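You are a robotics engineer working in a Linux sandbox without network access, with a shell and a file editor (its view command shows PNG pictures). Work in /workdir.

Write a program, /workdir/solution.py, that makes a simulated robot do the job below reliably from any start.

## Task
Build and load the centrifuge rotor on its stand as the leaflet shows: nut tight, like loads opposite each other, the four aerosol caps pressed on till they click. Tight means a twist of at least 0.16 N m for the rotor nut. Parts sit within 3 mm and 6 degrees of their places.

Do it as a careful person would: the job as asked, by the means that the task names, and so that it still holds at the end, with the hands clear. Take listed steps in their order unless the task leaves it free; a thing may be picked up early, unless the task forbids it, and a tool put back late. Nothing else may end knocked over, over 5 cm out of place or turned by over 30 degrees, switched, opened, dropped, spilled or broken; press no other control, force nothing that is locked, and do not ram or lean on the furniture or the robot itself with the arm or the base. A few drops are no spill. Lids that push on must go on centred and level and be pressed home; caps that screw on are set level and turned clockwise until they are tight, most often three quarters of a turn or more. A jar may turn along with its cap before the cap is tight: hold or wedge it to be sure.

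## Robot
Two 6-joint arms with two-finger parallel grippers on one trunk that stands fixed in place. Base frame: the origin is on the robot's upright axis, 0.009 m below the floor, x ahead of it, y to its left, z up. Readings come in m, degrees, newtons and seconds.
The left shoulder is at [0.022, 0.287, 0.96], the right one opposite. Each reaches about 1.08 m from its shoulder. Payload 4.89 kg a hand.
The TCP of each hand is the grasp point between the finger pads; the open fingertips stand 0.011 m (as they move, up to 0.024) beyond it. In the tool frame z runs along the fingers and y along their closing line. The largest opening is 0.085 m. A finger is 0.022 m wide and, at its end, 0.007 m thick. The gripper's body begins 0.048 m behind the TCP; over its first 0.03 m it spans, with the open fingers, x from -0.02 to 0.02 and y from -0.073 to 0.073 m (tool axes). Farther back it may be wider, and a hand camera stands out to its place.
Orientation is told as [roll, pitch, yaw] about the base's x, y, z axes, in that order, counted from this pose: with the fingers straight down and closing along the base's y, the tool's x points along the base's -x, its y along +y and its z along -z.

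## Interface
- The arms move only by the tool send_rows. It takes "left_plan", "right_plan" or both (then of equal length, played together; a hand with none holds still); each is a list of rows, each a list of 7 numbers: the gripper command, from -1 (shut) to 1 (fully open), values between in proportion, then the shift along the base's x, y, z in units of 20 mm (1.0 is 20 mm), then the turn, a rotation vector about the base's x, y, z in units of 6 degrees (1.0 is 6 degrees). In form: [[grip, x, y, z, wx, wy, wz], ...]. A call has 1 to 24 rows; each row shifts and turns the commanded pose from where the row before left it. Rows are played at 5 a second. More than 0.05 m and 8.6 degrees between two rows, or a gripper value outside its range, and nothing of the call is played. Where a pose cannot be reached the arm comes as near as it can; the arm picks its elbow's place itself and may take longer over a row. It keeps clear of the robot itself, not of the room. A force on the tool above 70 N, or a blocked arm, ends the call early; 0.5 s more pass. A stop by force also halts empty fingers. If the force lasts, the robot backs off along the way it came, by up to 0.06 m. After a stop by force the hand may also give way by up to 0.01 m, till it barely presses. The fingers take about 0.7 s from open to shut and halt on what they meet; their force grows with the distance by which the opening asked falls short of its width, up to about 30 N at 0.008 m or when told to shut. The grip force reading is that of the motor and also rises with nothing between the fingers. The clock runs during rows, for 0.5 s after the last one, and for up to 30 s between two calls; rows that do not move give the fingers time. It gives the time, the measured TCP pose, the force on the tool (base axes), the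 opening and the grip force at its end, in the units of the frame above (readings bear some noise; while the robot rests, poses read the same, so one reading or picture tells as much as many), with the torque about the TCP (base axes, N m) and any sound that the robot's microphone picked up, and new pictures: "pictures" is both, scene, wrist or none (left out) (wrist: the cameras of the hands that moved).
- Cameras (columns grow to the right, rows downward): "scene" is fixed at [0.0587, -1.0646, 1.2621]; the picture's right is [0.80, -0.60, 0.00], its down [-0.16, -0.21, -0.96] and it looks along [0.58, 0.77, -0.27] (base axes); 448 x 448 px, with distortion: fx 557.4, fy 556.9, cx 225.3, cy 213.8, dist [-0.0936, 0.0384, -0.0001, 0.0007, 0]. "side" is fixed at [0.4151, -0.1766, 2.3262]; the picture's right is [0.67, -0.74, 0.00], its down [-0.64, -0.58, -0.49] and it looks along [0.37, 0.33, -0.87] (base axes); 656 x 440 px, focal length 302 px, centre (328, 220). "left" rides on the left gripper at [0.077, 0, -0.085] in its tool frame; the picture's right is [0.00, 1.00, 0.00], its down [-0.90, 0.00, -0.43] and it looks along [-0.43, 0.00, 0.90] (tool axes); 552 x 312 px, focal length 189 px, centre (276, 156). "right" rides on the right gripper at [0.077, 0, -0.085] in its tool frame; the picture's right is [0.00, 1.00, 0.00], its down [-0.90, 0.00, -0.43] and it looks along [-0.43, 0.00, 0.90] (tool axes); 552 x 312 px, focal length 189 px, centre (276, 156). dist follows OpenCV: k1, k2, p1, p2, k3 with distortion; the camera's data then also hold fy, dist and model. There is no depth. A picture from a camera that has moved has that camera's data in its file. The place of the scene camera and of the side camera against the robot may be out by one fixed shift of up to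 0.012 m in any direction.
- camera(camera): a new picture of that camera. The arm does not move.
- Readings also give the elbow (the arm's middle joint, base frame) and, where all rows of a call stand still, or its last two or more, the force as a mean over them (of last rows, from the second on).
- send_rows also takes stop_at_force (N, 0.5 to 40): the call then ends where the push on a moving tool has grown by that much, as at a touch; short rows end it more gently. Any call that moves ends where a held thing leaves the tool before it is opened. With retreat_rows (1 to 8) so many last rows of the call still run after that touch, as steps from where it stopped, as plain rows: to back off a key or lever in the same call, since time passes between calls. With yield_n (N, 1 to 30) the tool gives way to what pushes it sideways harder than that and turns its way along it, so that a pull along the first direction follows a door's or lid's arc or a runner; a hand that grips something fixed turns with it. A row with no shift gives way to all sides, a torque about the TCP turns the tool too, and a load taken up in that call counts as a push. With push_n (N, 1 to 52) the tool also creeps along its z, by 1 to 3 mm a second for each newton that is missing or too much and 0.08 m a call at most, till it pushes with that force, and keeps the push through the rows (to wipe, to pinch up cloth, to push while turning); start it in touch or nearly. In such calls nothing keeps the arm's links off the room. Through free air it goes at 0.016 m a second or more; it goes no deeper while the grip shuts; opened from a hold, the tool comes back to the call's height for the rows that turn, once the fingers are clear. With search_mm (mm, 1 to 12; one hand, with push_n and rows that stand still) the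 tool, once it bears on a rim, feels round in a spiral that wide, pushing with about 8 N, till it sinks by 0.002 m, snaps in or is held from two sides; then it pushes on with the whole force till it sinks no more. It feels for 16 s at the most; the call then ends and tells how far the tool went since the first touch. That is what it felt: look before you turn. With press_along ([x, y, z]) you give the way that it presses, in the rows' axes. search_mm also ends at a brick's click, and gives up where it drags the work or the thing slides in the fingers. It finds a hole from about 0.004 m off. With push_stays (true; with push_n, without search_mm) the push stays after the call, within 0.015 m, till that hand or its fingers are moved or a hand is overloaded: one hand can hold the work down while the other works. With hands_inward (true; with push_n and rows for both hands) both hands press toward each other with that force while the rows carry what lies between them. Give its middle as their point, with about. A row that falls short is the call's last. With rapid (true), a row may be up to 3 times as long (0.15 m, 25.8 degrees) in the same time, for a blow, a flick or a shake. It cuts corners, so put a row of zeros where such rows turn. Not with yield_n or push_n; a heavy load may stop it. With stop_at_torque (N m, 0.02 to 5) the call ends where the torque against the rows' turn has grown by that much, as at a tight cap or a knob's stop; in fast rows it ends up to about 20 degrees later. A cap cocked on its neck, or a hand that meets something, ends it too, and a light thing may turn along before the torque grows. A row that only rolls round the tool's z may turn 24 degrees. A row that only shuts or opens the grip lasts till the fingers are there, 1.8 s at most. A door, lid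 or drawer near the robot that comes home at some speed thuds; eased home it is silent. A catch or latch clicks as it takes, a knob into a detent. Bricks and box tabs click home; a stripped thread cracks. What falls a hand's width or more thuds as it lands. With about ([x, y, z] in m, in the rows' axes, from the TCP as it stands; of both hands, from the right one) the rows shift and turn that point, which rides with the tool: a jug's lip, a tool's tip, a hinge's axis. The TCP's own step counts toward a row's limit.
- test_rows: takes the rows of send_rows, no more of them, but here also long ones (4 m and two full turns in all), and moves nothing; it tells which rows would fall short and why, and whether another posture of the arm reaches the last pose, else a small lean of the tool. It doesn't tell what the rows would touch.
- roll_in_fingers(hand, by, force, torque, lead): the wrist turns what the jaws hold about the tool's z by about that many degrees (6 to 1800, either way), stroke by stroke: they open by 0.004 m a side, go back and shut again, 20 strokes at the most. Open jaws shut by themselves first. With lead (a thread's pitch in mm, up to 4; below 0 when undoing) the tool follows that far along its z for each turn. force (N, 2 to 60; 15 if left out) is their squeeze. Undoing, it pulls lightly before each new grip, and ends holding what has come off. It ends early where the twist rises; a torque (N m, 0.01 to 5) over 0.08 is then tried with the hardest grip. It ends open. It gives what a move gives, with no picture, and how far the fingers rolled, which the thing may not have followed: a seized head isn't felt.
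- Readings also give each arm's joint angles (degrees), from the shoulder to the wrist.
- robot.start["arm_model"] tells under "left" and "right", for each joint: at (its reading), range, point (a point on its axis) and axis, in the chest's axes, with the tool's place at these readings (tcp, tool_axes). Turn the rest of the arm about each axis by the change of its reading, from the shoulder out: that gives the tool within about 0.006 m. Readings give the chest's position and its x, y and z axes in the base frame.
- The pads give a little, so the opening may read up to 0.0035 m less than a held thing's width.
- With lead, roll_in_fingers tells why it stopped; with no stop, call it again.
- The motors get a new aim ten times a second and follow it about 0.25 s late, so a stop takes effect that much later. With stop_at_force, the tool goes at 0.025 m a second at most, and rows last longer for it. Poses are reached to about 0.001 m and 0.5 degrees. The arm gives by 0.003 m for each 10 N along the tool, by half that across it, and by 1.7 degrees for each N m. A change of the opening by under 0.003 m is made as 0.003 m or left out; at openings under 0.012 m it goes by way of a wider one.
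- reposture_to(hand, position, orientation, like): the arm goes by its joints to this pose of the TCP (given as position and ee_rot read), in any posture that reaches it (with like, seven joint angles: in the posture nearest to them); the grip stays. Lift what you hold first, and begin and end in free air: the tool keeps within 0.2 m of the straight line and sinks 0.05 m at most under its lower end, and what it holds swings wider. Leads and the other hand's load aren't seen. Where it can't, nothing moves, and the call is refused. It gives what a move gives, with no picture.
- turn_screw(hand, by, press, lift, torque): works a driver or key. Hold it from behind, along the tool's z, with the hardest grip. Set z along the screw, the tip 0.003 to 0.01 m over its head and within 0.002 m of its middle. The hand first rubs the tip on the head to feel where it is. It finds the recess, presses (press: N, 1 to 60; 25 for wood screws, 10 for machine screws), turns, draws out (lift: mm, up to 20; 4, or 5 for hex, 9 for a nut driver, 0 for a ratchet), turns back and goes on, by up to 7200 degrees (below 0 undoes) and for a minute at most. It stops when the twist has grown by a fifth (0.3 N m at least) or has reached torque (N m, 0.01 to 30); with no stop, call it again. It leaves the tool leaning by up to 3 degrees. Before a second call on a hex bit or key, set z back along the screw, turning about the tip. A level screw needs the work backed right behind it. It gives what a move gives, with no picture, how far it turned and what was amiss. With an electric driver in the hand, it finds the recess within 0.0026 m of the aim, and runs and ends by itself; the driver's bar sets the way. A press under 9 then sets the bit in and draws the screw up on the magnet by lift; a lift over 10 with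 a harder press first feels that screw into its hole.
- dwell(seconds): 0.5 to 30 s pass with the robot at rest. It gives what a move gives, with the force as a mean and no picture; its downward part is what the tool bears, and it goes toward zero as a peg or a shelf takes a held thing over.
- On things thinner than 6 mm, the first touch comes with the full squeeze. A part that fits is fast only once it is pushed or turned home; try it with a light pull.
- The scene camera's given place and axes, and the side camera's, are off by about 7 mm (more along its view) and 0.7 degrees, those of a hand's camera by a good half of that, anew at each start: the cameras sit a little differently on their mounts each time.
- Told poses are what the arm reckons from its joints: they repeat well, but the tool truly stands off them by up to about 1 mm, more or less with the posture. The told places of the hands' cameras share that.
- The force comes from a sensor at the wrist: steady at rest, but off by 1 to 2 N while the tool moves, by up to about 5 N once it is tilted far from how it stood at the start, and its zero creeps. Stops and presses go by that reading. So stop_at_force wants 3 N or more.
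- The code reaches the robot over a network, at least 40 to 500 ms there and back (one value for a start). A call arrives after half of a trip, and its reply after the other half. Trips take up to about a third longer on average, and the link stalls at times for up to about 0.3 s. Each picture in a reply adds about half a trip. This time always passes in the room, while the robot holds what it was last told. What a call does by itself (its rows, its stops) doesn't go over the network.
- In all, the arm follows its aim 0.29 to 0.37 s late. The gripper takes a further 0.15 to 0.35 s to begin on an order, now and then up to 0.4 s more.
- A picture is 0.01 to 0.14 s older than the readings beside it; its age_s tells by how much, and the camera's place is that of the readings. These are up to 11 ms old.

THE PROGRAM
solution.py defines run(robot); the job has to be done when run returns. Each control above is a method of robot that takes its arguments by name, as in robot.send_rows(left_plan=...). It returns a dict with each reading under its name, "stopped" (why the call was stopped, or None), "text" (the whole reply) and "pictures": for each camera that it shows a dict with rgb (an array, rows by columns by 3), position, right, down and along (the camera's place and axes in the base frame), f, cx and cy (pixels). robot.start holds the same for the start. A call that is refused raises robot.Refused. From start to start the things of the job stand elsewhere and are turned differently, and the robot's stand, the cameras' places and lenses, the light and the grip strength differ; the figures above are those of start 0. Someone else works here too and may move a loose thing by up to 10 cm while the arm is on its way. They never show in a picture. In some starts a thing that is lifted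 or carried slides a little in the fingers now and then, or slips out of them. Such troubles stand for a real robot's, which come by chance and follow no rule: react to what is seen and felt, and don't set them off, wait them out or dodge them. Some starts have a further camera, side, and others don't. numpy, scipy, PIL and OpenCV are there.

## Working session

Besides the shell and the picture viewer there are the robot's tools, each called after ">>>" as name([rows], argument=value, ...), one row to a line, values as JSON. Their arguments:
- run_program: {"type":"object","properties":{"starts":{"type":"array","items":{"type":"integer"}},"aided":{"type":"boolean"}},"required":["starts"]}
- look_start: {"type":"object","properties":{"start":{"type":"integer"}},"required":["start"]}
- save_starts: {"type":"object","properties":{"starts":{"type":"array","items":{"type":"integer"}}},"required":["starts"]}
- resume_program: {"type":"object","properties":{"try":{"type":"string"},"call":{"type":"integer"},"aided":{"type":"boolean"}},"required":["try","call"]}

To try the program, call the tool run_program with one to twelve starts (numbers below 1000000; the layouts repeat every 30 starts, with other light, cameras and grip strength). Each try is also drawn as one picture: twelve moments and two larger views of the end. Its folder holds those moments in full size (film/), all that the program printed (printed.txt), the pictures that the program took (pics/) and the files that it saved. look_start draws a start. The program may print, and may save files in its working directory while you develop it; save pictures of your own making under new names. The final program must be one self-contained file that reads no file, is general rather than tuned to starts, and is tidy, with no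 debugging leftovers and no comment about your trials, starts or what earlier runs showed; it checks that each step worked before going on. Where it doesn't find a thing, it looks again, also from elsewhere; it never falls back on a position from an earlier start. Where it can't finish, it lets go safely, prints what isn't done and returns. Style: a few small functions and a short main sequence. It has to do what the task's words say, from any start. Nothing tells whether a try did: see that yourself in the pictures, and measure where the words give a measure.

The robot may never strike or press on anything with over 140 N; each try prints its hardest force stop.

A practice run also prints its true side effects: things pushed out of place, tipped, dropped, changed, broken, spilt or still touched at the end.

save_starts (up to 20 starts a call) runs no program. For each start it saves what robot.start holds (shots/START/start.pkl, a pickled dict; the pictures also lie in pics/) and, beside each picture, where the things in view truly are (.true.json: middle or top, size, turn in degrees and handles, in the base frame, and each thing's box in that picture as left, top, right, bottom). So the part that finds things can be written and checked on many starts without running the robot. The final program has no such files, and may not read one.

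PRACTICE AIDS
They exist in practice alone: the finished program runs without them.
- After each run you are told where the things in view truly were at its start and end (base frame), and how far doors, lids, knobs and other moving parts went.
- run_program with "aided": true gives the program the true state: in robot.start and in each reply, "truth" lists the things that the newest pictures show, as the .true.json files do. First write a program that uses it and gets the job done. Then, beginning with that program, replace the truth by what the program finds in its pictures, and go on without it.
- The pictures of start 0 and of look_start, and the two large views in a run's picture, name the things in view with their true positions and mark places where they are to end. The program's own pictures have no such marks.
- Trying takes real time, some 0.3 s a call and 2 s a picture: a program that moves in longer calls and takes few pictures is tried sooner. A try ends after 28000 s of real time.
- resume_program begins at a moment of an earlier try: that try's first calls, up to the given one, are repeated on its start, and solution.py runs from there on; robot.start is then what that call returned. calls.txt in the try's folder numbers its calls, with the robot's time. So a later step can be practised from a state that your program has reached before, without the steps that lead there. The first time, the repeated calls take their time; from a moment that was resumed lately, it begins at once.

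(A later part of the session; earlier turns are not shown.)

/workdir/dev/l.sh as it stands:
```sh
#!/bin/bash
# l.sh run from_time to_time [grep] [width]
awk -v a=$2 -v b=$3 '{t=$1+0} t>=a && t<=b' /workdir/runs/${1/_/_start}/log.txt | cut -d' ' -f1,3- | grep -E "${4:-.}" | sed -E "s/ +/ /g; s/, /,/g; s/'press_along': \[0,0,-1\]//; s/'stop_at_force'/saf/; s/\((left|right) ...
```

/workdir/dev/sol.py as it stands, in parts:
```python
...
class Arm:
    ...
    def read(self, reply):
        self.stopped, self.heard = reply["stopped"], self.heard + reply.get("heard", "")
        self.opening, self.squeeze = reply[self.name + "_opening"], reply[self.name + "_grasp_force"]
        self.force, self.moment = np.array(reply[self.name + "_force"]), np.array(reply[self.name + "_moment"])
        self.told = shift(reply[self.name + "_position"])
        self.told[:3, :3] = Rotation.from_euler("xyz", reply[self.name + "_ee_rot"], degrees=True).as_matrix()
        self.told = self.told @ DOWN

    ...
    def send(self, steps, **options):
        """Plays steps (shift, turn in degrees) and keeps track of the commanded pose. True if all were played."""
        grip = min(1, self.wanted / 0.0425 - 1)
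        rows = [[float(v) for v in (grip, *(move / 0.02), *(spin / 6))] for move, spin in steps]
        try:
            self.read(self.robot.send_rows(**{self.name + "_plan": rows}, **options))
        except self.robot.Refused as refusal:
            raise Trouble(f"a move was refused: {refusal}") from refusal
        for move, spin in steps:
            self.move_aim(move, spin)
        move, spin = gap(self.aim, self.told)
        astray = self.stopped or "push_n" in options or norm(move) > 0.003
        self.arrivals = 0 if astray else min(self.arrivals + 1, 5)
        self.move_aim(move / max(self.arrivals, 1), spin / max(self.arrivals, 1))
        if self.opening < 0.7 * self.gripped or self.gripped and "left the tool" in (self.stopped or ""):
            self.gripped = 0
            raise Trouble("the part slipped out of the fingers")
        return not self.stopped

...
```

>>> run_program(starts=[35,37,40,41,42,43,44,45,46,49,59,63])

```text
start 35: the program ran to its end; ended at 1038 s after 469 calls; force stops 0; side effects: none; picture: runs/012_start35/film.png
truly, at the start (base frame, m): rotor stand middle [0.834, 0.049, 0.792], turned -86.0 degrees; rotor cross middle [0.897, -0.236, 0.76], turned 86.0 degrees; rotor bucket middle [0.734, 0.268, 0.774], turned 56.0 degrees; yellow tube adapter middle [0.661, 0.085, 0.778], turned -105.0 degrees; short yellow sample tube middle [0.677, -0.106, 0.783], turned -92.0 degrees; short yellow sample tube middle [0.676, -0.144, 0.783], turned -92.0 degrees; rotor bucket middle [0.963, 0.243, 0.774], turned -98.0 degrees; red tube adapter middle [0.957, 0.388, 0.778], turned 54.0 degrees; long red sample tube middle [0.674, -0.182, 0.796], turned -92.0 degrees; rotor bucket middle [0.64,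 0.389, 0.774], turned 177.0 degrees; yellow tube adapter middle [0.887, 0.377, 0.778], turned 116.0 degrees; short yellow sample tube middle [0.673, -0.22, 0.783], turned -92.0 degrees; short yellow sample tube middle [0.671, -0.258, 0.783], turned -92.0 degrees; rotor bucket middle [0.965, 0.492, 0.774], turned -104.0 degrees; red tube adapter middle [0.796, 0.459, 0.778], turned -111.0 degrees; long red sample tube middle [0.67, -0.296, 0.796], turned -92.0 degrees
truly, at the end (base frame, m): rotor stand middle [0.834, 0.049, 0.792], turned -86.0 degrees; rotor cross middle [0.834, 0.049, 0.81], turned 94.0 degrees; rotor bucket middle [0.839, -0.023, 0.788], turned 94.0 degrees; yellow tube adapter middle [0.838, -0.023, 0.797], turned -86.0 degrees; short yellow sample tube middle [0.826, -0.022, 0.829], turned -102.0 degrees; short yellow sample tube middle [0.849, -0.021, 0.829], turned -133.0 degrees; rotor bucket middle [0.828, 0.121, 0.788], turned -86.0 degrees; red tube adapter middle [0.762, 0.043, 0.797], turned 5.0 degrees; long red sample tube middle [0.907, 0.055, 0.823], turned -63.0 degrees; rotor bucket middle [0.905, 0.054, 0.788], turned -176.0 degrees; yellow tube adapter middle [0.828, 0.121, 0.797], turned 94.0 degrees; short yellow sample tube middle [0.838, 0.122, 0.829], turned -41.0 degrees; short yellow sample tube middle [0.816, 0.12, 0.829], turned -15.0 degrees; rotor bucket middle [0.761, 0.043, 0.788], turned -176.0 degrees; red tube adapter middle [0.906, 0.054, 0.797], turned -176.0 degrees; long red sample tube middle [0.763, 0.043, 0.823], turned -78.0 degrees
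Done.

start 37: the program ran to its end; ended at 1068 s after 468 calls; force stops 0; side effects: none; picture: runs/012_start37/film.png
truly, at the start (base frame, m): rotor stand middle [0.838, 0.054, 0.787], turned -83.0 degrees; rotor cross middle [0.927, -0.193, 0.755], turned 178.0 degrees; rotor bucket middle [0.889, 0.229, 0.769], turned -40.0 degrees; yellow tube adapter middle [0.632, 0.383, 0.774], turned -71.0 degrees; short yellow sample tube middle [0.724, -0.14, 0.778], turned -83.0 degrees; short yellow sample tube middle [0.729, -0.177, 0.778], turned -83.0 degrees; rotor bucket middle [0.875, 0.377, 0.769], turned -171.0 degrees; red tube adapter middle [1.064, 0.37, 0.774], turned -155.0 degrees; long red sample tube middle [0.734, -0.215, 0.791], turned -83.0 degrees; rotor bucket middle [0.717, 0.356, 0.769], turned -94.0 degrees; yellow tube adapter middle [0.616, 0.277, 0.774], turned -64.0 degrees; short yellow sample tube middle [0.738, -0.253, 0.778], turned -83.0 degrees; short yellow sample tube middle [0.743, -0.29, 0.778], turned -83.0 degrees; rotor bucket middle [0.813, 0.478, 0.769], turned 3.0 degrees; red tube adapter middle [0.641, 0.204, 0.774], turned 145.0 degrees; long red sample tube middle [0.747, -0.328, 0.791], turned -83.0 degrees
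truly, at the end (base frame, m): rotor stand middle [0.838, 0.055, 0.787], turned -83.0 degrees; rotor cross middle [0.838, 0.055, 0.805], turned -173.0 degrees; rotor bucket middle [0.828, 0.125, 0.783], turned -82.0 degrees; yellow tube adapter middle [0.845, -0.016, 0.792], turned -83.0 degrees; short yellow sample tube middle [0.833, -0.017, 0.824], turned -150.0 degrees; short yellow sample tube middle [0.839, 0.129, 0.824], turned -60.0 degrees; rotor bucket middle [0.909, 0.063, 0.783], turned -173.0 degrees; red tube adapter middle [0.766, 0.046, 0.792], turned -173.0 degrees; long red sample tube middle [0.908, 0.064, 0.818], turned -60.0 degrees; rotor bucket middle [0.766, 0.046, 0.783], turned -173.0 degrees; yellow tube adapter middle [0.828, 0.126, 0.792], turned -82.0 degrees; short yellow sample tube middle [0.856, -0.015, 0.824], turned -5.0 degrees; short yellow sample tube middle [0.816, 0.125, 0.824], turned -18.0 degrees; rotor bucket middle [0.846, -0.016, 0.783], turned -83.0 degrees; red tube adapter middle [0.909, 0.063, 0.792], turned -173.0 degrees; long red sample tube middle [0.767, 0.045, 0.818], turned -64.0 degrees
Done.

start 40: the program ran to its end; ended at 1079 s after 462 calls; force stops 0; side effects: none; picture: runs/012_start40/film.png
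truly, at the start (base frame, m): rotor stand middle [0.826, 0.009, 0.785], turned -86.0 degrees; rotor cross middle [0.852, -0.245, 0.753], turned 100.0 degrees; rotor bucket middle [0.704, 0.355, 0.767], turned 25.0 degrees; yellow tube adapter middle [0.75, 0.203, 0.772], turned 80.0 degrees; short yellow sample tube middle [0.714, -0.179, 0.776], turned -87.0 degrees; short yellow sample tube middle [0.716, -0.217, 0.776], turned -87.0 degrees; rotor bucket middle [0.959, 0.226, 0.767], turned -168.0 degrees; red tube adapter middle [0.979, 0.005, 0.772], turned -36.0 degrees; long red sample tube middle [0.717, -0.255, 0.789], turned -87.0 degrees; rotor bucket middle [0.655, 0.073, 0.767], turned 45.0 degrees; yellow tube adapter middle [0.63, 0.284, 0.772], turned -82.0 degrees; short yellow sample tube middle [0.719, -0.292, 0.776], turned -87.0 degrees; short yellow sample tube middle [0.721, -0.33, 0.776], turned -87.0 degrees; rotor bucket middle [1.09, 0.295, 0.767], turned 145.0 degrees; red tube adapter middle [0.77, 0.441, 0.772], turned -7.0 degrees; long red sample tube middle [0.723, -0.368, 0.789], turned -87.0 degrees
truly, at the end (base frame, m): rotor stand middle [0.826, 0.009, 0.785], turned -86.0 degrees; rotor cross middle [0.826, 0.009, 0.803], turned 95.0 degrees; rotor bucket middle [0.898, 0.014, 0.781], turned 5.0 degrees; yellow tube adapter middle [0.832, -0.063, 0.791], turned 95.0 degrees; short yellow sample tube middle [0.843, -0.063, 0.822], turned -135.0 degrees; short yellow sample tube middle [0.821, -0.065, 0.822], turned -75.0 degrees; rotor bucket middle [0.819, 0.081, 0.781], turned 95.0 degrees; red tube adapter middle [0.753, 0.002, 0.791], turned 5.0 degrees; long red sample tube middle [0.897, 0.013, 0.817], turned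 -70.0 degrees; rotor bucket middle [0.832, -0.062, 0.781], turned 95.0 degrees; yellow tube adapter middle [0.819, 0.081, 0.791], turned -85.0 degrees; short yellow sample tube middle [0.83, 0.081, 0.822], turned -10.0 degrees; short yellow sample tube middle [0.807, 0.078, 0.822], turned -9.0 degrees; rotor bucket middle [0.754, 0.002, 0.781], turned -175.0 degrees; red tube adapter middle [0.897, 0.013, 0.791], turned 5.0 degrees; long red sample tube middle [0.753, 0.002, 0.817], turned -54.0 degrees
Done.

start 41: the program ran to its end; ended at 902 s after 474 calls; force stops 0; side effects: none; picture: runs/012_start41/film.png
truly, at the start (base frame, m): rotor stand middle [0.861, 0.101, 0.798], turned -96.0 degrees; rotor cross middle [0.906, -0.213, 0.766], turned -82.0 degrees; rotor bucket middle [0.676, 0.218, 0.78], turned 74.0 degrees; yellow tube adapter middle [0.685, 0.357, 0.784], turned -6.0 degrees; short yellow sample tube middle [0.716, -0.117, 0.789], turned -90.0 degrees; short yellow sample tube middle [0.715, -0.155, 0.789], turned -90.0 degrees; rotor bucket middle [0.679, 0.471, 0.78], turned -98.0 degrees; red tube adapter middle [0.755, 0.319, 0.784], turned 29.0 degrees; long red sample tube middle [0.715, -0.193, 0.802], turned -90.0 degrees; rotor bucket middle [0.848, 0.307, 0.78], turned 119.0 degrees; yellow tube adapter middle [0.675, 0.295, 0.784], turned 116.0 degrees; short yellow sample tube middle [0.715, -0.231, 0.789], turned -90.0 degrees; short yellow sample tube middle [0.715, -0.269, 0.789], turned -90.0 degrees; rotor bucket middle [0.907, 0.421, 0.78], turned 132.0 degrees; red tube adapter middle [1.105, 0.415, 0.784], turned -105.0 degrees; long red sample tube middle [0.714, -0.307, 0.802], turned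 -90.0 degrees
truly, at the end (base frame, m): rotor stand middle [0.86, 0.101, 0.798], turned -96.0 degrees; rotor cross middle [0.86, 0.101, 0.816], turned -94.0 degrees; rotor bucket middle [0.854, 0.028, 0.794], turned 86.0 degrees; yellow tube adapter middle [0.865, 0.173, 0.803], turned -94.0 degrees; short yellow sample tube middle [0.865, 0.027, 0.835], turned -48.0 degrees; short yellow sample tube middle [0.842, 0.029, 0.835], turned -65.0 degrees; rotor bucket middle [0.932, 0.096, 0.794], turned 176.0 degrees; red tube adapter middle [0.931, 0.096, 0.803], turned -4.0 degrees; long red sample tube middle [0.931, 0.096, 0.829], turned -72.0 degrees; rotor bucket middle [0.865, 0.173, 0.794], turned 86.0 degrees; yellow tube adapter middle [0.854, 0.028, 0.803], turned 86.0 degrees; short yellow sample tube middle [0.876, 0.172, 0.835], turned -34.0 degrees; short yellow sample tube middle [0.853, 0.173, 0.835], turned -36.0 degrees; rotor bucket middle [0.788, 0.106, 0.794], turned 176.0 degrees; red tube adapter middle [0.789, 0.106, 0.803], turned 176.0 degrees; long red sample tube middle [0.79, 0.106, 0.829], turned -69.0 degrees
Done.

start 42: the program ran to its end; ended at 534 s after 213 calls; force stops 0; side effects: none; picture: runs/012_start42/film.png
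truly, at the start (base frame, m): rotor stand middle [0.849, 0.033, 0.787], turned -83.0 degrees; rotor cross middle [0.878, -0.286, 0.755], turned 105.0 degrees; rotor bucket middle [0.898, 0.203, 0.769], turned -88.0 degrees; yellow tube adapter middle [0.692, -0.037, 0.773], turned -134.0 degrees; short yellow sample tube middle [0.701, -0.159, 0.778], turned -88.0 degrees; short yellow sample tube middle [0.703, -0.197, 0.778], turned -88.0 degrees; rotor bucket middle [0.643, 0.12, 0.769], turned -85.0 degrees; red tube adapter middle [0.968, 0.236, 0.773], turned 166.0 degrees; long red sample tube middle [0.704, -0.235, 0.79], turned -88.0 degrees; rotor bucket middle [0.921, 0.316, 0.769], turned 139.0 degrees; yellow tube adapter middle [1.016, 0.419, 0.773], turned 171.0 degrees; short yellow sample tube middle [0.705, -0.273, 0.778], turned -88.0 degrees; short yellow sample tube middle [0.707, -0.311, 0.778], turned -88.0 degrees; rotor bucket middle [0.9, 0.44, 0.769], turned -170.0 degrees; red tube adapter middle [0.806, 0.384, 0.773], turned 7.0 degrees; long red sample tube middle [0.708, -0.349, 0.79], turned -88.0 degrees
truly, at the end (base frame, m): rotor stand middle [0.849, 0.033, 0.787], turned -83.0 degrees; rotor cross middle [0.849, 0.033, 0.804], turned 96.0 degrees; rotor bucket middle [0.914, 0.22, 0.764], turned -38.0 degrees; yellow tube adapter middle [0.692, -0.037, 0.773], turned -134.0 degrees; short yellow sample tube middle [0.701, -0.159, 0.778], turned -88.0 degrees; short yellow sample tube middle [0.703, -0.197, 0.778], turned -88.0 degrees; rotor bucket middle [0.857, -0.038, 0.782], turned -84.0 degrees; red tube adapter middle [0.971, 0.236, 0.773], turned 168.0 degrees; long red sample tube middle [0.704, -0.235, 0.79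], turned -88.0 degrees; rotor bucket middle [0.841, 0.104, 0.782], turned 96.0 degrees; yellow tube adapter middle [1.016, 0.419, 0.773], turned 171.0 degrees; short yellow sample tube middle [0.705, -0.273, 0.778], turned -88.0 degrees; short yellow sample tube middle [0.707, -0.311, 0.778], turned -88.0 degrees; rotor bucket middle [0.921, 0.041, 0.782], turned -174.0 degrees; red tube adapter middle [0.806, 0.384, 0.773], turned 7.0 degrees; long red sample tube middle [0.708, -0.349, 0.79], turned -88.0 degrees
Gave up: no hand can get at the bucket. Not done: bucket, yellow adapter, yellow adapter, red adapter, red adapter, red tube, yellow tube, yellow tube, yellow tube, yellow tube, red tube, cap, cap, cap, cap, levelling

start 43: the program ran to its end; ended at 1140 s after 496 calls; force stops 0; side effects: none; picture: runs/012_start43/film.png
truly, at the start (base frame, m): rotor stand middle [0.856, -0.032, 0.797], turned 171.0 degrees; rotor cross middle [0.88, -0.265, 0.766], turned -176.0 degrees; rotor bucket middle [0.886, 0.138, 0.78], turned -91.0 degrees; yellow tube adapter middle [0.782, 0.165, 0.784], turned -110.0 degrees; short yellow sample tube middle [0.667, -0.211, 0.789], turned -91.0 degrees; short yellow sample tube middle [0.666, -0.249, 0.789], turned -91.0 degrees; rotor bucket middle [0.812, 0.262, 0.78], turned 153.0 degrees; red tube adapter middle [0.973, 0.145, 0.784], turned 64.0 degrees; long red sample tube middle [0.665, -0.287, 0.801], turned -91.0 degrees; rotor bucket middle [0.621, 0.183, 0.78], turned 158.0 degrees; yellow tube adapter middle [0.898, 0.351, 0.784], turned -75.0 degrees; short yellow sample tube middle [0.664, -0.325, 0.789], turned -91.0 degrees; short yellow sample tube middle [0.663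, -0.363, 0.789], turned -91.0 degrees; rotor bucket middle [0.796, 0.372, 0.78], turned -138.0 degrees; red tube adapter middle [0.683, 0.372, 0.784], turned -133.0 degrees; long red sample tube middle [0.662, -0.401, 0.801], turned -91.0 degrees
truly, at the end (base frame, m): rotor stand middle [0.856, -0.032, 0.797], turned 171.0 degrees; rotor cross middle [0.856, -0.032, 0.815], turned 171.0 degrees; rotor bucket middle [0.868, 0.04, 0.793], turned -99.0 degrees; yellow tube adapter middle [0.868, 0.039, 0.803], turned -99.0 degrees; short yellow sample tube middle [0.878, 0.037, 0.834], turned -59.0 degrees; short yellow sample tube middle [0.856, 0.04, 0.834], turned -55.0 degrees; rotor bucket middle [0.785, -0.022, 0.793], turned 171.0 degrees; red tube adapter middle [0.785, -0.022, 0.803], turned 171.0 degrees; long red sample tube middle [0.928, -0.045, 0.829], turned -73.0 degrees; rotor bucket middle [0.927, -0.044, 0.793], turned 172.0 degrees; yellow tube adapter middle [0.844, -0.103, 0.803], turned -99.0 degrees; short yellow sample tube middle [0.855, -0.106, 0.834], turned -24.0 degrees; short yellow sample tube middle [0.832, -0.101, 0.834], turned -26.0 degrees; rotor bucket middle [0.845, -0.102, 0.793], turned -99.0 degrees; red tube adapter middle [0.927, -0.045, 0.803], turned 172.0 degrees; long red sample tube middle [0.784, -0.022, 0.829], turned -65.0 degrees
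Done.

start 44: the program ran to its end; ended at 1278 s after 529 calls; force stops 0; side effects: none; picture: runs/012_start44/film.png
truly, at the start (base frame, m): rotor stand middle [0.906, -0.041, 0.804], turned -87.0 degrees; rotor cross middle [0.94, -0.284, 0.772], turned -1.0 degrees; rotor bucket middle [0.928, 0.153, 0.786], turned -3.0 degrees; yellow tube adapter middle [0.841, 0.166, 0.791], turned -86.0 degrees; short yellow sample tube middle [0.74, -0.222, 0.795], turned -90.0 degrees; short yellow sample tube middle [0.74, -0.26, 0.795], turned -90.0 degrees; rotor bucket middle [0.672, 0.268, 0.786], turned -45.0 degrees; red tube adapter middle [0.764, 0.195, 0.791], turned -54.0 degrees; long red sample tube middle [0.74, -0.298, 0.808], turned -90.0 degrees; rotor bucket middle [0.919, 0.295, 0.786], turned -89.0 degrees; yellow tube adapter middle [1.003, 0.146, 0.791], turned -171.0 degrees; short yellow sample tube middle [0.741, -0.336, 0.795], turned -90.0 degrees; short yellow sample tube middle [0.741, -0.374, 0.795], turned -90.0 degrees; rotor bucket middle [1.063, 0.284, 0.786], turned -110.0 degrees; red tube adapter middle [0.674, 0.37, 0.791], turned -134.0 degrees; long red sample tube middle [0.741, -0.412, 0.808], turned -90.0 degrees
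truly, at the end (base frame, m): rotor stand middle [0.906, -0.041, 0.804], turned -87.0 degrees; rotor cross middle [0.906, -0.041, 0.822], turned 4.0 degrees; rotor bucket middle [0.834, -0.046, 0.8], turned 4.0 degrees; yellow tube adapter middle [0.899, 0.031, 0.81], turned -86.0 degrees; short yellow sample tube middle [0.91, 0.034, 0.841], turned -41.0 degrees; short yellow sample tube middle [0.887, 0.032, 0.841], turned -88.0 degrees; rotor bucket middle [0.979, -0.035, 0.8], turned 4.0 degrees; red tube adapter middle [0.834, -0.046, 0.809], turned 4.0 degrees; long red sample tube middle [0.975, -0.036, 0.836], turned -71.0 degrees; rotor bucket middle [0.9, 0.03, 0.8], turned -86.0 degrees; yellow tube adapter middle [0.91, -0.113, 0.809], turned -86.0 degrees; short yellow sample tube middle [0.921, -0.114, 0.841], turned -10.0 degrees; short yellow sample tube middle [0.898, -0.115, 0.841], turned -9.0 degrees; rotor bucket middle [0.911, -0.112, 0.8], turned -86.0 degrees; red tube adapter middle [0.978, -0.035, 0.81], turned -176.0 degrees; long red sample tube middle [0.833, -0.047, 0.835], turned -55.0 degrees
Gave up: no hand can get at a cap. Not done: levelling

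start 45: the program ran to its end; ended at 930 s after 426 calls; force stops 0; side effects: none; picture: runs/012_start45/film.png
truly, at the start (base frame, m): rotor stand middle [0.857, 0.106, 0.793], turned 28.0 degrees; rotor cross middle [0.911, -0.17, 0.761], turned 95.0 degrees; rotor bucket middle [0.678, 0.412, 0.775], turned -108.0 degrees; yellow tube adapter middle [0.623, 0.328, 0.779], turned -149.0 degrees; short yellow sample tube middle [0.728, -0.087, 0.784], turned -83.0 degrees; short yellow sample tube middle [0.733, -0.125, 0.784], turned -83.0 degrees; rotor bucket middle [0.968, 0.354, 0.775], turned 175.0 degrees; red tube adapter middle [0.893, 0.457, 0.779], turned -84.0 degrees; long red sample tube middle [0.737, -0.163, 0.797], turned -83.0 degrees; rotor bucket middle [0.708, 0.317, 0.775], turned 101.0 degrees; yellow tube adapter middle [1.002, 0.534, 0.779], turned 56.0 degrees; short yellow sample tube middle [0.742, -0.2, 0.784], turned -83.0 degrees; short yellow sample tube middle [0.746, -0.238, 0.784], turned -83.0 degrees; rotor bucket middle [0.783, 0.507, 0.775], turned -44.0 degrees; red tube adapter middle [0.79, 0.411, 0.779], turned -54.0 degrees; long red sample tube middle [0.751, -0.276, 0.797], turned -83.0 degrees
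truly, at the end (base frame, m): rotor stand middle [0.857, 0.105, 0.793], turned 28.0 degrees; rotor cross middle [0.857, 0.105, 0.811], turned 29.0 degrees; rotor bucket middle [0.891, 0.043, 0.789], turned 119.0 degrees; yellow tube adapter middle [0.919, 0.141, 0.799], turned -151.0 degrees; short yellow sample tube middle [0.927, 0.133, 0.83], turned -28.0 degrees; short yellow sample tube middle [0.916, 0.153, 0.83], turned -116.0 degrees; rotor bucket middle [0.794, 0.07, 0.788], turned -151.0 degrees; red tube adapter middle [0.891, 0.042, 0.798], turned -61.0 degrees; long red sample tube middle [0.892, 0.041, 0.824], turned -63.0 degrees; rotor bucket middle [0.822, 0.169, 0.789], turned 119.0 degrees; yellow tube adapter middle [0.795, 0.07, 0.798], turned 29.0 degrees; short yellow sample tube middle [0.801, 0.06, 0.829], turned 4.0 degrees; short yellow sample tube middle [0.791, 0.08, 0.829], turned 34.0 degrees; rotor bucket middle [0.918, 0.14, 0.79], turned 29.0 degrees; red tube adapter middle [0.822, 0.168, 0.798], turned -61.0 degrees; long red sample tube middle [0.822, 0.166, 0.824], turned -40.0 degrees
Gave up: no hand can get at the cap. Not done: cap, levelling

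start 46: the program ran to its end; ended at 965 s after 431 calls; force stops 0; side effects: none; picture: runs/012_start46/film.png
truly, at the start (base frame, m): rotor stand middle [0.805, -0.002, 0.805], turned 167.0 degrees; rotor cross middle [0.885, -0.25, 0.773], turned 172.0 degrees; rotor bucket middle [0.645, 0.192, 0.787], turned -40.0 degrees; yellow tube adapter middle [0.634, 0.106, 0.791], turned 8.0 degrees; short yellow sample tube middle [0.703, -0.184, 0.796], turned -90.0 degrees; short yellow sample tube middle [0.702, -0.222, 0.796], turned -90.0 degrees; rotor bucket middle [0.874, 0.27, 0.787], turned 24.0 degrees; red tube adapter middle [0.64, 0.036, 0.791], turned 12.0 degrees; long red sample tube middle [0.702, -0.26, 0.808], turned -90.0 degrees; rotor bucket middle [1.077, 0.282, 0.787], turned 64.0 degrees; yellow tube adapter middle [0.722, 0.404, 0.791], turned 25.0 degrees; short yellow sample tube middle [0.702, -0.298, 0.796], turned -90.0 degrees; short yellow sample tube middle [0.702, -0.336, 0.796], turned -90.0 degrees; rotor bucket middle [0.969, 0.395, 0.787], turned 48.0 degrees; red tube adapter middle [0.979, 0.278, 0.791], turned -44.0 degrees; long red sample tube middle [0.701, -0.374, 0.808], turned -90.0 degrees
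truly, at the end (base frame, m): rotor stand middle [0.805, -0.003, 0.805], turned 167.0 degrees; rotor cross middle [0.805, -0.002, 0.822], turned 169.0 degrees; rotor bucket middle [0.875, -0.015, 0.8], turned -11.0 degrees; yellow tube adapter middle [0.819, 0.069, 0.81], turned 79.0 degrees; short yellow sample tube middle [0.83, 0.065, 0.841], turned -42.0 degrees; short yellow sample tube middle [0.807, 0.07, 0.841], turned -56.0 degrees; rotor bucket middle [0.82, 0.069, 0.8], turned -101.0 degrees; red tube adapter middle [0.875, -0.016, 0.81], turned -11.0 degrees; long red sample tube middle [0.874, -0.016, 0.836], turned -76.0 degrees; rotor bucket middle [0.734, 0.011, 0.8], turned -11.0 degrees; yellow tube adapter middle [0.79, -0.072, 0.81], turned 79.0 degrees; short yellow sample tube middle [0.801, -0.074, 0.841], turned -11.0 degrees; short yellow sample tube middle [0.778, -0.07, 0.841], turned -101.0 degrees; rotor bucket middle [0.79, -0.072, 0.8], turned 79.0 degrees; red tube adapter middle [0.734, 0.012, 0.81], turned -11.0 degrees; long red sample tube middle [0.735, 0.012, 0.836], turned -70.0 degrees
Done.

start 49: the program ran to its end; ended at 938 s after 439 calls; force stops 0; side effects: none; picture: runs/012_start49/film.png
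truly, at the start (base frame, m): rotor stand middle [0.893, 0.125, 0.786], turned -1.0 degrees; rotor cross middle [0.882, -0.103, 0.754], turned 95.0 degrees; rotor bucket middle [0.911, 0.298, 0.768], turned -83.0 degrees; yellow tube adapter middle [0.709, 0.544, 0.772], turned 174.0 degrees; short yellow sample tube middle [0.724, -0.039, 0.777], turned -87.0 degrees; short yellow sample tube middle [0.726, -0.077, 0.777], turned -87.0 degrees; rotor bucket middle [0.906, 0.398, 0.768], turned -80.0 degrees; red tube adapter middle [0.681, 0.253, 0.772], turned -133.0 degrees; long red sample tube middle [0.727, -0.115, 0.789], turned -87.0 degrees; rotor bucket middle [0.971, 0.517, 0.768], turned 133.0 degrees; yellow tube adapter middle [1.123, 0.376, 0.772], turned 44.0 degrees; short yellow sample tube middle [0.729, -0.153, 0.777], turned -87.0 degrees; short yellow sample tube middle [0.731, -0.19, 0.777], turned -87.0 degrees; rotor bucket middle [0.734, 0.392, 0.768], turned -9.0 degrees; red tube adapter middle [0.782, 0.554, 0.772], turned -106.0 degrees; long red sample tube middle [0.732, -0.228, 0.789], turned -87.0 degrees
truly, at the end (base frame, m): rotor stand middle [0.893, 0.125, 0.786], turned -1.0 degrees; rotor cross middle [0.893, 0.125, 0.803], turned 88.0 degrees; rotor bucket middle [0.895, 0.198, 0.781], turned -92.0 degrees; yellow tube adapter middle [0.89, 0.053, 0.791], turned 88.0 degrees; short yellow sample tube middle [0.901, 0.052, 0.822], turned -44.0 degrees; short yellow sample tube middle [0.878, 0.052, 0.822], turned -59.0 degrees; rotor bucket middle [0.89, 0.054, 0.781], turned -92.0 degrees; red tube adapter middle [0.964, 0.124, 0.791], turned 178.0 degrees; long red sample tube middle [0.963, 0.124, 0.817], turned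 -73.0 degrees; rotor bucket middle [0.821, 0.128, 0.781], turned 179.0 degrees; yellow tube adapter middle [0.895, 0.197, 0.791], turned 88.0 degrees; short yellow sample tube middle [0.906, 0.196, 0.822], turned -29.0 degrees; short yellow sample tube middle [0.884, 0.196, 0.822], turned -27.0 degrees; rotor bucket middle [0.965, 0.124, 0.781], turned -2.0 degrees; red tube adapter middle [0.821, 0.128, 0.791], turned 179.0 degrees; long red sample tube middle [0.823, 0.129, 0.817], turned -59.0 degrees
Done.

start 59: the program ran to its end; ended at 986 s after 457 calls; force stops 0; side effects: none; picture: runs/012_start59/film.png
truly, at the start (base frame, m): rotor stand middle [0.856, 0.018, 0.791], turned -87.0 degrees; rotor cross middle [0.874, -0.293, 0.76], turned -69.0 degrees; rotor bucket middle [1.027, 0.019, 0.774], turned -176.0 degrees; yellow tube adapter middle [0.705, -0.024, 0.778], turned -104.0 degrees; short yellow sample tube middle [0.717, -0.175, 0.783], turned -89.0 degrees; short yellow sample tube middle [0.717, -0.213, 0.783], turned -89.0 degrees; rotor bucket middle [0.936, 0.177, 0.774], turned -82.0 degrees; red tube adapter middle [0.676, 0.047, 0.778], turned -152.0 degrees; long red sample tube middle [0.718, -0.251, 0.795], turned -89.0 degrees; rotor bucket middle [0.814, 0.341, 0.774], turned 179.0 degrees; yellow tube adapter middle [0.946, 0.332, 0.778], turned -38.0 degrees; short yellow sample tube middle [0.719, -0.289, 0.783], turned -89.0 degrees; short yellow sample tube middle [0.719, -0.327, 0.783], turned -89.0 degrees; rotor bucket middle [1.007, 0.408, 0.774], turned 110.0 degrees; red tube adapter middle [0.694, 0.125, 0.778], turned -26.0 degrees; long red sample tube middle [0.72, -0.365, 0.795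], turned -89.0 degrees
truly, at the end (base frame, m): rotor stand middle [0.856, 0.018, 0.791], turned -87.0 degrees; rotor cross middle [0.856, 0.018, 0.809], turned -87.0 degrees; rotor bucket middle [0.859, -0.053, 0.787], turned -87.0 degrees; yellow tube adapter middle [0.859, -0.053, 0.797], turned -87.0 degrees; short yellow sample tube middle [0.847, -0.055, 0.828], turned -99.0 degrees; short yellow sample tube middle [0.87, -0.054, 0.828], turned -132.0 degrees; rotor bucket middle [0.851, 0.089, 0.787], turned -87.0 degrees; red tube adapter middle [0.927, 0.022, 0.797], turned -177.0 degrees; long red sample tube middle [0.927, 0.022, 0.823], turned -76.0 degrees; rotor bucket middle [0.928, 0.022, 0.787], turned -177.0 degrees; yellow tube adapter middle [0.851, 0.089, 0.797], turned -87.0 degrees; short yellow sample tube middle [0.862, 0.091, 0.828], turned 5.0 degrees; short yellow sample tube middle [0.839, 0.091, 0.828], turned -12.0 degrees; rotor bucket middle [0.784, 0.014, 0.787], turned 3.0 degrees; red tube adapter middle [0.784, 0.013, 0.797], turned 3.0 degrees; long red sample tube middle [0.783, 0.013, 0.823], turned -59.0 degrees
Done.

start 63: the program ran to its end; ended at 680 s after 371 calls; force stops 0; side effects: none; picture: runs/012_start63/film.png
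truly, at the start (base frame, m): rotor stand middle [0.883, 0.209, 0.804], turned -84.0 degrees; rotor cross middle [0.943, -0.044, 0.773], turned 112.0 degrees; rotor bucket middle [0.683, 0.273, 0.787], turned 55.0 degrees; yellow tube adapter middle [1.051, 0.136, 0.791], turned 179.0 degrees; short yellow sample tube middle [0.77, 0.0, 0.796], turned -84.0 degrees; short yellow sample tube middle [0.774, -0.038, 0.796], turned -84.0 degrees; rotor bucket middle [0.839, 0.547, 0.787], turned -10.0 degrees; red tube adapter middle [0.753, 0.511, 0.791], turned 72.0 degrees; long red sample tube middle [0.778, -0.075, 0.808], turned -84.0 degrees; rotor bucket middle [0.659, 0.563, 0.787], turned 20.0 degrees; yellow tube adapter middle [0.885, 0.384, 0.791], turned -21.0 degrees; short yellow sample tube middle [0.782, -0.113, 0.796], turned -84.0 degrees; short yellow sample tube middle [0.786, -0.151, 0.796], turned -84.0 degrees; rotor bucket middle [1.105, 0.569, 0.787], turned -37.0 degrees; red tube adapter middle [0.78, 0.383, 0.791], turned -30.0 degrees; long red sample tube middle [0.79, -0.189, 0.808], turned -84.0 degrees
truly, at the end (base frame, m): rotor stand middle [0.883, 0.209, 0.804], turned -84.0 degrees; rotor cross middle [0.883, 0.209, 0.822], turned 97.0 degrees; rotor bucket middle [0.891, 0.138, 0.8], turned 97.0 degrees; yellow tube adapter middle [0.872, 0.28, 0.81], turned -83.0 degrees; short yellow sample tube middle [0.901, 0.138, 0.841], turned -30.0 degrees; short yellow sample tube middle [0.884, 0.065, 0.757], turned -46.0 degrees; rotor bucket middle [0.873, 0.28, 0.8], turned -83.0 degrees; red tube adapter middle [0.811, 0.201, 0.81], turned 7.0 degrees; long red sample tube middle [0.953, 0.218, 0.836], turned -52.0 degrees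; rotor bucket middle [0.954, 0.218, 0.8], turned 7.0 degrees; yellow tube adapter middle [0.89, 0.137, 0.81], turned -83.0 degrees; short yellow sample tube middle [0.879, 0.134, 0.841], turned -16.0 degrees; short yellow sample tube middle [0.883, 0.283, 0.841], turned -35.0 degrees; rotor bucket middle [0.812, 0.201, 0.8], turned 7.0 degrees; red tube adapter middle [0.953, 0.218, 0.81], turned 7.0 degrees; long red sample tube middle [0.79, -0.189, 0.808], turned -84.0 degrees
Gave up: no hand can get at the yellow tube. Not done: yellow tube, red tube, cap, cap, cap, cap, levelling
```

```bash
cd /workdir/dev; for d in ../runs/012_*; do echo "${d#*start}: $(grep -h TROUBLE $d/log.txt | sed -E 's/ cpu[0-9]+ !! TROUBLE//; s/the part slipped out of the fingers/SLIP/' | awk '{t=$1; $1=""; if($0!=p) printf "%s%s; ", t, $0; p=$0}')"; done; for s in 42 45 63; do ./l.sh 012_$s 0 3000 'match|TROUBLE|again|plan|doubt|mouth' 130 | grep -m1 -B8 'no hand' | cut -c1-130; done
```

```text
35: 329s a part is no longer where it was; 
37: 
40: 
41: 77s the part is no longer between the fingers; 
42: 429s SLIP; 475s a part is no longer where it was; 516s no hand can get at the bucket; 
43: 536s SLIP; 
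44: 462s SLIP; 626s a part is no longer where it was; 1216s no hand can get at a cap; 
45: 93s the fingers didn't close on the part; 861s SLIP; 912s no hand can get at the cap; 
46: 
49: 737s a part is no longer where it was; 
59: 
63: 360s SLIP; 416s a part is no longer where it was; 612s SLIP; 667s no hand can get at the yellow tube; 
469s match bucket 0.39 [1095.1 38.6 32.2] [ 0. 981.6 190.8]
469s match bucket 0.38 [1027.1 246.1 42. ] [ 36.6 66.3 -997.1]
469s [33] again []
469s plan bucket 3.67 left (58,0,0) [920.7 316.3 0. ] [840.9 104.5 16.1] True
475s [35] doubt red adapter 0.204 0.842 [968.2 236. 41.5] [970.7 236.1 41.5]
475s !! TROUBLE a part is no longer where it was
488s [36] again []
488s plan bucket 3.67 left (58,0,0) [920.7 316.3 -0. ] [840.9 104.5 16.1] True
516s !! TROUBLE no hand can get at the bucket
871s match cap 0.47 [861.3 284.6 34.5] [ 0. 0. 1000.]
871s match cap 0.46 [858.1 277.2 37.9] [-999.2 -18.6 34.5]
871s match cap 0.83 [860.7 284.2 29. ] [ 0. 1000. 0.]
871s mouth cap [860.7 284.2 29. ] 0
871s [120] again []
874s mouth cap [860.7 284.2 29. ] -0.936
874s plan cap 5.29 left (42,-40,0) [893.9 275. 29. ] [792.7 72.2 81.1] True
902s #411 l3 {push 5.4,,'search_mm': 4} [791.1 77.9 864. ] [1.1,39.4,119.2] F [0.9,0.1,1.5] o 0.0428 38.1 STOP row 3 : it sank and
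912s !! TROUBLE no hand can get at the cap
558s plan red tube 3.62 left (19,20,0) [777.7 -74.9 4. ] [952.5 218.9 31.7] True
580s plan yellow tube 3.48 left (16,10,0) [769.4 0.7 4. ] [904.9 139.6 49.6] True
602s plan yellow tube 3.42 left (16,10,0) [773.6 -37. 4. ] [880.4 135.8 49.5] True
612s !! TROUBLE the part slipped out of the fingers
622s match yellow tube 0.72 [884.8 65.9 7.6] [-999.8 0. 17.5]
622s [92] again []
622s plan yellow tube 3.56 left (16,10,0) [ 781.4 -113.1 4. ] [880.4 135.8 49.5] True
643s plan yellow tube 3.6 left (16,10,0) [ 785.4 -150.8 4. ] [884.7 282.4 49.5] True
667s !! TROUBLE no hand can get at the yellow tube
```

```bash
cd /workdir/dev; ./l.sh 012_45 874 915 '' 170 | grep -v '#4.. l[0-9]* \[' | cut -c1-170; ./l.sh 012_42 429 470 'match|again' 130 | awk '$4>0.41'| head; ./l.sh 012_44 1190 1220 'swing|TROU' | sed -E 's/swing.*now//'; python - <<'E'
import cv2,numpy as np
def g(run,n,k): 
    im=cv2.imread(f'/workdir/runs/012_start{run}/snap{n:03d}.jpg'); return im[624*k:624*k+624]
a=np.vstack([np.hstack([g(42,33,0),g(42,36,0)]),np.hstack([g(63,92,0),g(45,120,0)])])
cv2.imwrite('/workdir/view/a.png',cv2.resize(a,None,fx=.6,fy=.6,interpolation=cv2.INTER_AREA))
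E
```

```text
874s #397 l7 [842.5 286.6 889.1] [-0.1,-32.5,-9.5] F [2.9,-0.3,0.1] o 0.0852 0.1 
874s mouth cap [860.7 284.2 29. ] -0.936
874s == checkpoint call 398 cap
874s plan cap 5.29 left (42,-40,0) [893.9 275. 29. ] [792.7 72.2 81.1] True
876s #399 l3 [861.8 283.2 840.9] [0.3,-49.8,-15.6] F [2.8,-0.2,0.6] o 0.0532 0.1 
876s [121] pick cap [ 0.8 -0.7 0. ] [ 0. 0. -446.] 0.865
880s #402 l1 {saf: 4} [850.6 286.3 775.8] [0.3,-49.9,-16.1] F [2.3,-0.2,0.5] o 0.0532 0.1 
880s [122] close [ 0.1 -0.5 0. ] [ -0. 0. -393.] 0.438
891s hold 0.88 [-0.9 0.6 -0.1] [0.0,0.9,0.0] 0.8 [-1.3 0.6 -0.2] [0.0,0.1,0.1] 
891s [123] held
891s [124] swing [ 0.9 -2.2 -0. ] [-0.0,-3.3,0.3] now -1.05 0.422
897s #410 l16 {saf: 4} [791.9 78.2 869.7] [1.4,39.1,117.7] F [1.0,-0.4,0.9] o 0.0428 37.7 STOP row 15 : touch
897s lowered [ 0. -0.4 5.8] [-0.1,0.1,0.2]
902s #411 l3 {push 5.4,,'search_mm': 4} [791.1 77.9 864. ] [1.1,39.4,119.2] F [0.9,0.1,1.5] o 0.0428 38.1 STOP row 3 : it sank and bears again,or is held from two sides t
902s eased [-0.2 -0.8 0.2] [-0.3,-0.2,1.8]
904s #412 l4 {push 11.4,} [791.1 78. 863.5] [0.9,39.7,119.0] F [-0.2,0.2,11.6] o 0.0428 38.3 
905s #413 l4 {push 15.7,} [791.1 77.9 863.5] [0.8,39.8,118.9] F [-1.0,0.1,15.4] o 0.0428 37.6 
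907s #414 l4 {push 20.1,} [790.7 78.1 862.4] [0.6,39.9,118.8] F [-1.7,0.3,17.2] o 0.0428 37.3 heard: snap
909s #415 l4 {push 1.4,} [791.1 77.9 862.7] [0.9,39.6,119.1] F [2.5,-0.8,1.2] o 0.0428 38.2 
912s [125] swing [ 0.3 -0. -0. ] [0.0,0.1,0.9] now -0.96 0.586
912s [126] seated cap 0.732
912s == checkpoint call 418 cap
912s !! TROUBLE no hand can get at the cap
912s == checkpoint call 418 recover
442s match bucket 0.79 [896.2 208.2 37. ] [ 0. 0. 1000.]
442s match bucket 0.53 [896.5 209.4 37. ] [ -0. 0. -1000.]
442s [29] again []
469s match bucket 0.43 [1059.3 252.3 37. ] [ -0. 0. -1000.]
469s match bucket 0.43 [1076.3 247.6 32.2] [ 0. 981.6 190.8]
469s match bucket 0.58 [1185.7 585.1 32.2] [ 0. 981.6 190.8]
469s [33] again []
1209s [140]  1.76 0.548
1216s [142]  -3.65 0.607
1216s [143]  3.45 0.523
1216s [144]  2.25 0.531
1216s [145]  2.27 0.454
1216s !! TROUBLE no hand can get at a cap
```

View /workdir/view/a.png

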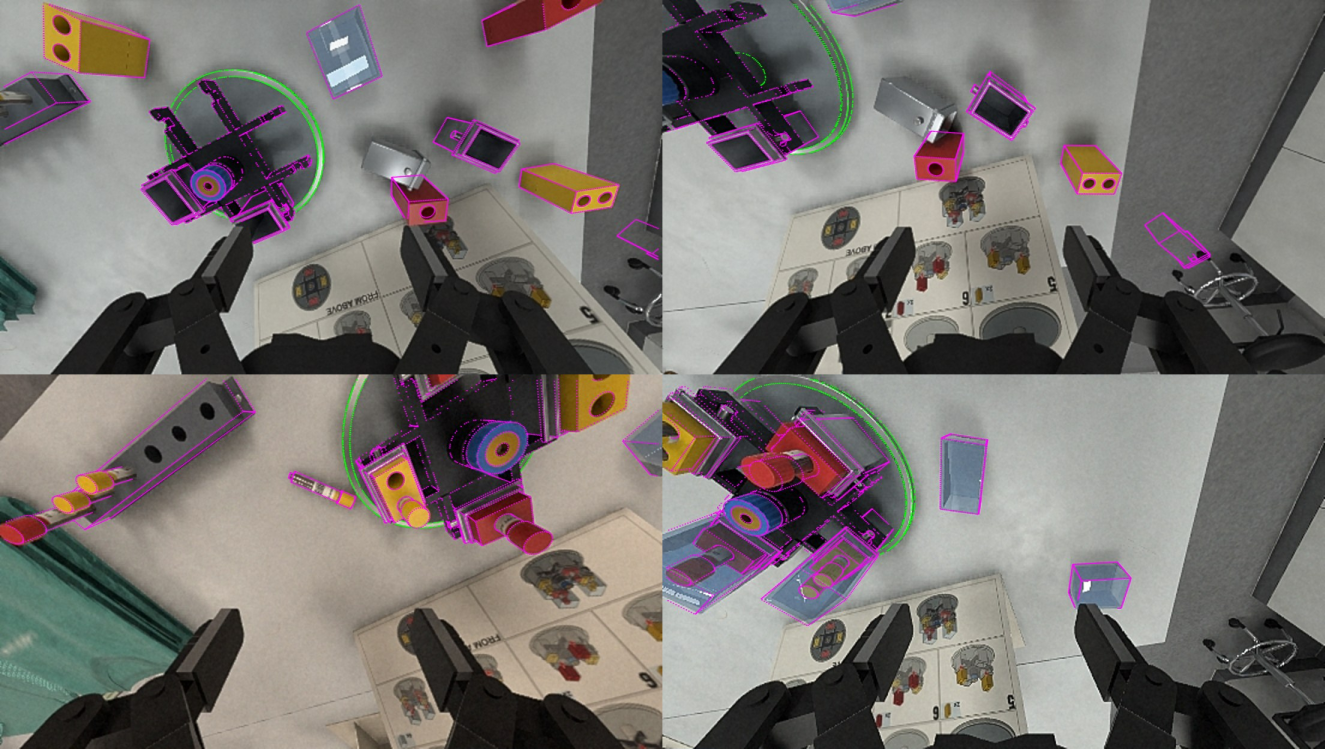

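```bash
cd /workdir/dev; ./l.sh 012_42 415 462 '#|plan|close|pick' 150 | head -22; cat > sl.py <<'E'
# where slips happened
import re,glob,sys
for f in sorted(sum([glob.glob(f'/workdir/runs/{r}_*/log.txt') for r in sys.argv[1:]],[])):
    L=open(f).read().split('\n')
    for i,l in enumerate(L):
        if 'slipped' in l:
            p=max(j for j in range(i) if ' plan ' in L[j]); c=max(j for j in range(i) if '] close ' in L[j]); g=min(j for j in range(c,i) if ' #' in L[j])
            pos=lambda s:[round(float(x)) for x in re.search(r'\[([^\]]*)\]',s.split('}')[-1]).group(1).split()]
            print(f.split('/')[-2][9:],l.split()[0],' '.join(L[p].split()[3:5]),re.search(r'\(.*?\)',L[p]).group(0),'dt',int(l.split('s')[0])-int(L[g].split('s')[0]),'from',pos(L[g]),'at',pos(L[i-1]),re.findall(r'[lr]\d+ |row \d+',L[i-1]))
E
python sl.py 011 012; ./l.sh 012_45 80 110 '#5|plan|close|pick|doubt|match|TROU' 130 | head -9
```

```text
415s #152 r23 [ 479.7 -519.6 1061.3] [0.0,0.2,-0.1] F [0.0,-0.2,0.9] o 0.0533 0.1 
420s #153 l19 [915.7 203.1 866.6] [0.3,-9.9,2.2] F [-0.1,-1.2,-0.6] o 0.0533 0 
420s [27] pick bucket [-0.1 0.2 -0. ] [ 0. 0. -283.6] 0.807
422s #155 l1 [896. 203.5 847.3] [0.2,-10.0,2.2] F [0.6,-1.5,-0.4] o 0.0533 0.1 
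424s #156 l1 {saf: 4} [896. 203.2 812.8] [0.2,-10.0,2.2] F [0.4,-1.8,0.4] o 0.0533 0.1 
424s [28] close [-0.1 -0.2 -0. ] [ 0. 0. -280.3] 0.854
427s #158 l1 [896.1 203.4 813. ] [-0.1,-9.9,2.0] F [0.8,-1.2,1.9] o 0.0422 35.1 
429s #159 l5 [833.9 159.7 904.1] [-0.1,-9.8,6.1] F [0.1,-1.2,-0.1] o 0 22.7 STOP row 5 : the held thing left the tool
431s #160 l1 [833.9 159.7 904. ] [-0.1,-9.8,6.1] F [0.5,-1.1,-0.5] o 0.0159 0.1 
433s #161 l3 [833.8 159.6 961.4] [-0.1,-9.8,6.1] F [0.1,-0.9,-1.0] o 0.0159 0 
435s #162 l4 [881.6 144.3 951. ] [-0.2,2.6,-18.4] F [-0.4,-0.8,-0.3] o 0.0851 0 
438s #164 l7 [818.9 149.6 956.5] [-0.1,-17.4,31.5] F [1.2,-2.0,0.0] o 0.0851 0.1 
442s #166 l13 [829.4 178.2 957.1] [0.2,-17.5,-68.5] F [-0.1,-0.8,-0.9] o 0.0851 0.1 
442s plan bucket 3.64 left (42,10,0) [896.2 208.2 0. ] [840.9 104.5 16.1] True
447s #168 l10 [913.7 209.5 865.8] [-0.2,-10.0,4.9] F [-0.2,-1.0,-0.1] o 0.0533 0.1 
447s [30] pick bucket [-0.2 0.3 -0. ] [ 0. 0. -671.6] 0.723
449s #170 l1 [894.5 208.2 847.2] [-0.2,-10.1,4.3] F [0.6,-1.0,0.1] o 0.0533 0 
451s #171 l1 {saf: 4} [894.4 208. 812.6] [-0.2,-10.0,4.3] F [-0.1,-0.8,-0.1] o 0.0533 0 
451s [31] close [0.3 0.1 0. ] [ 0. 0. -471.7] 0.826
454s #173 l1 [894.3 207.9 812.4] [0.1,-10.1,4.3] F [0.2,-0.3,-0.5] o 0.0422 35.5 
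456s #174 l5 [832.5 158.8 904.4] [0.3,-10.1,6.1] F [0.7,-1.1,0.3] o 0.0311 0 STOP row 5 : the held thing left the tool
458s #175 l1 [832.7 159.1 904.1] [0.3,-10.0,6.1] F [0.0,-0.9,-0.2] o 0.0425 0.1 
32 77s cross 3.6 (35, 10, 0) dt 5 from [913, -226, 791] at [898, -72, 970] ['r3 ']
36 400s bucket 8.22 (58, 40, 0) dt 2 from [933, 309, 812] at [934, 309, 916] ['l13 ', 'row 5']
36 1115s cap 5.18 (58, 50, 0) dt 3 from [726, 34, 765] at [736, 38, 991] ['r24 ', 'row 10']
36 1181s aside cap (59, 0, 0) dt 23 from [773, 8, 770] at [749, 6, 851] ['r24 ', 'row 24']
38 508s yellow adapter (45, 20, 0) dt 2 from [891, 70, 823] at [892, 48, 963] ['r16 ', 'row 7']
38 628s red adapter (29, 30, 0) dt 3 from [1012, 176, 825] at [923, 57, 964] ['l17 ', 'row 11']
42 429s bucket 3.65 (42, 10, 0) dt 2 from [896, 203, 813] at [834, 160, 904] ['l5 ', 'row 5']
42 456s bucket 3.64 (42, 10, 0) dt 2 from [894, 208, 812] at [832, 159, 904] ['l5 ', 'row 5']
43 536s red adapter (29, 20, 0) dt 3 from [969, 146, 833] at [939, 117, 974] ['l17 ', 'row 8']
44 462s bucket 5.02 (42, 40, 0) dt 3 from [1053, 287, 823] at [1054, 287, 976] ['l22 ', 'row 6']
45 861s cap 5.55 (58, -50, 0) dt 2 from [853, 315, 763] at [853, 314, 991] ['l24 ', 'row 9']
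63 360s bucket 3.57 (58, 0, 0) dt 3 from [838, 548, 826] at [888, 461, 938] ['l15 ', 'row 9']
63 612s yellow tube (16, 10, 0) dt 2 from [772, -36, 842] at [880, 79, 958] ['l8 ', 'row 8']
86s [2] pick cross [0.6 0.3 0. ] [ 0. 0. -170.] 0.715
91s [3] close [ 0.5 -0. 0. ] [ 0. 0. -381.6] 0.211
93s !! TROUBLE the fingers didn't close on the part
101s #51 r7 [ 900.9 -186. 963.3] [-0.1,-17.6,66.6] F [-0.1,-0.2,-0.2] o 0.0852 0.1 
105s #53 r13 [ 892.6 -157.7 963.2] [0.2,-17.5,-33.5] F [0.7,-0.5,-0.5] o 0.0852 0 
105s [4] doubt cross 0.133 0.237 [ 912.1 -168.8 23. ] [ 916.8 -166.9 23. ]
105s [5] doubt red tube 0.308 0.631 [ 750.8 -274.5 58.5] [ 751.2 -275.1 58.5]
105s match cross 0.72 [ 854.9 -172.3 23. ] [ 0. 0. 1000.]
105s plan cross 3.82 right (35,20,0) [ 854.9 -172.3 0. ] [856.8 106.6 50. ] True
```

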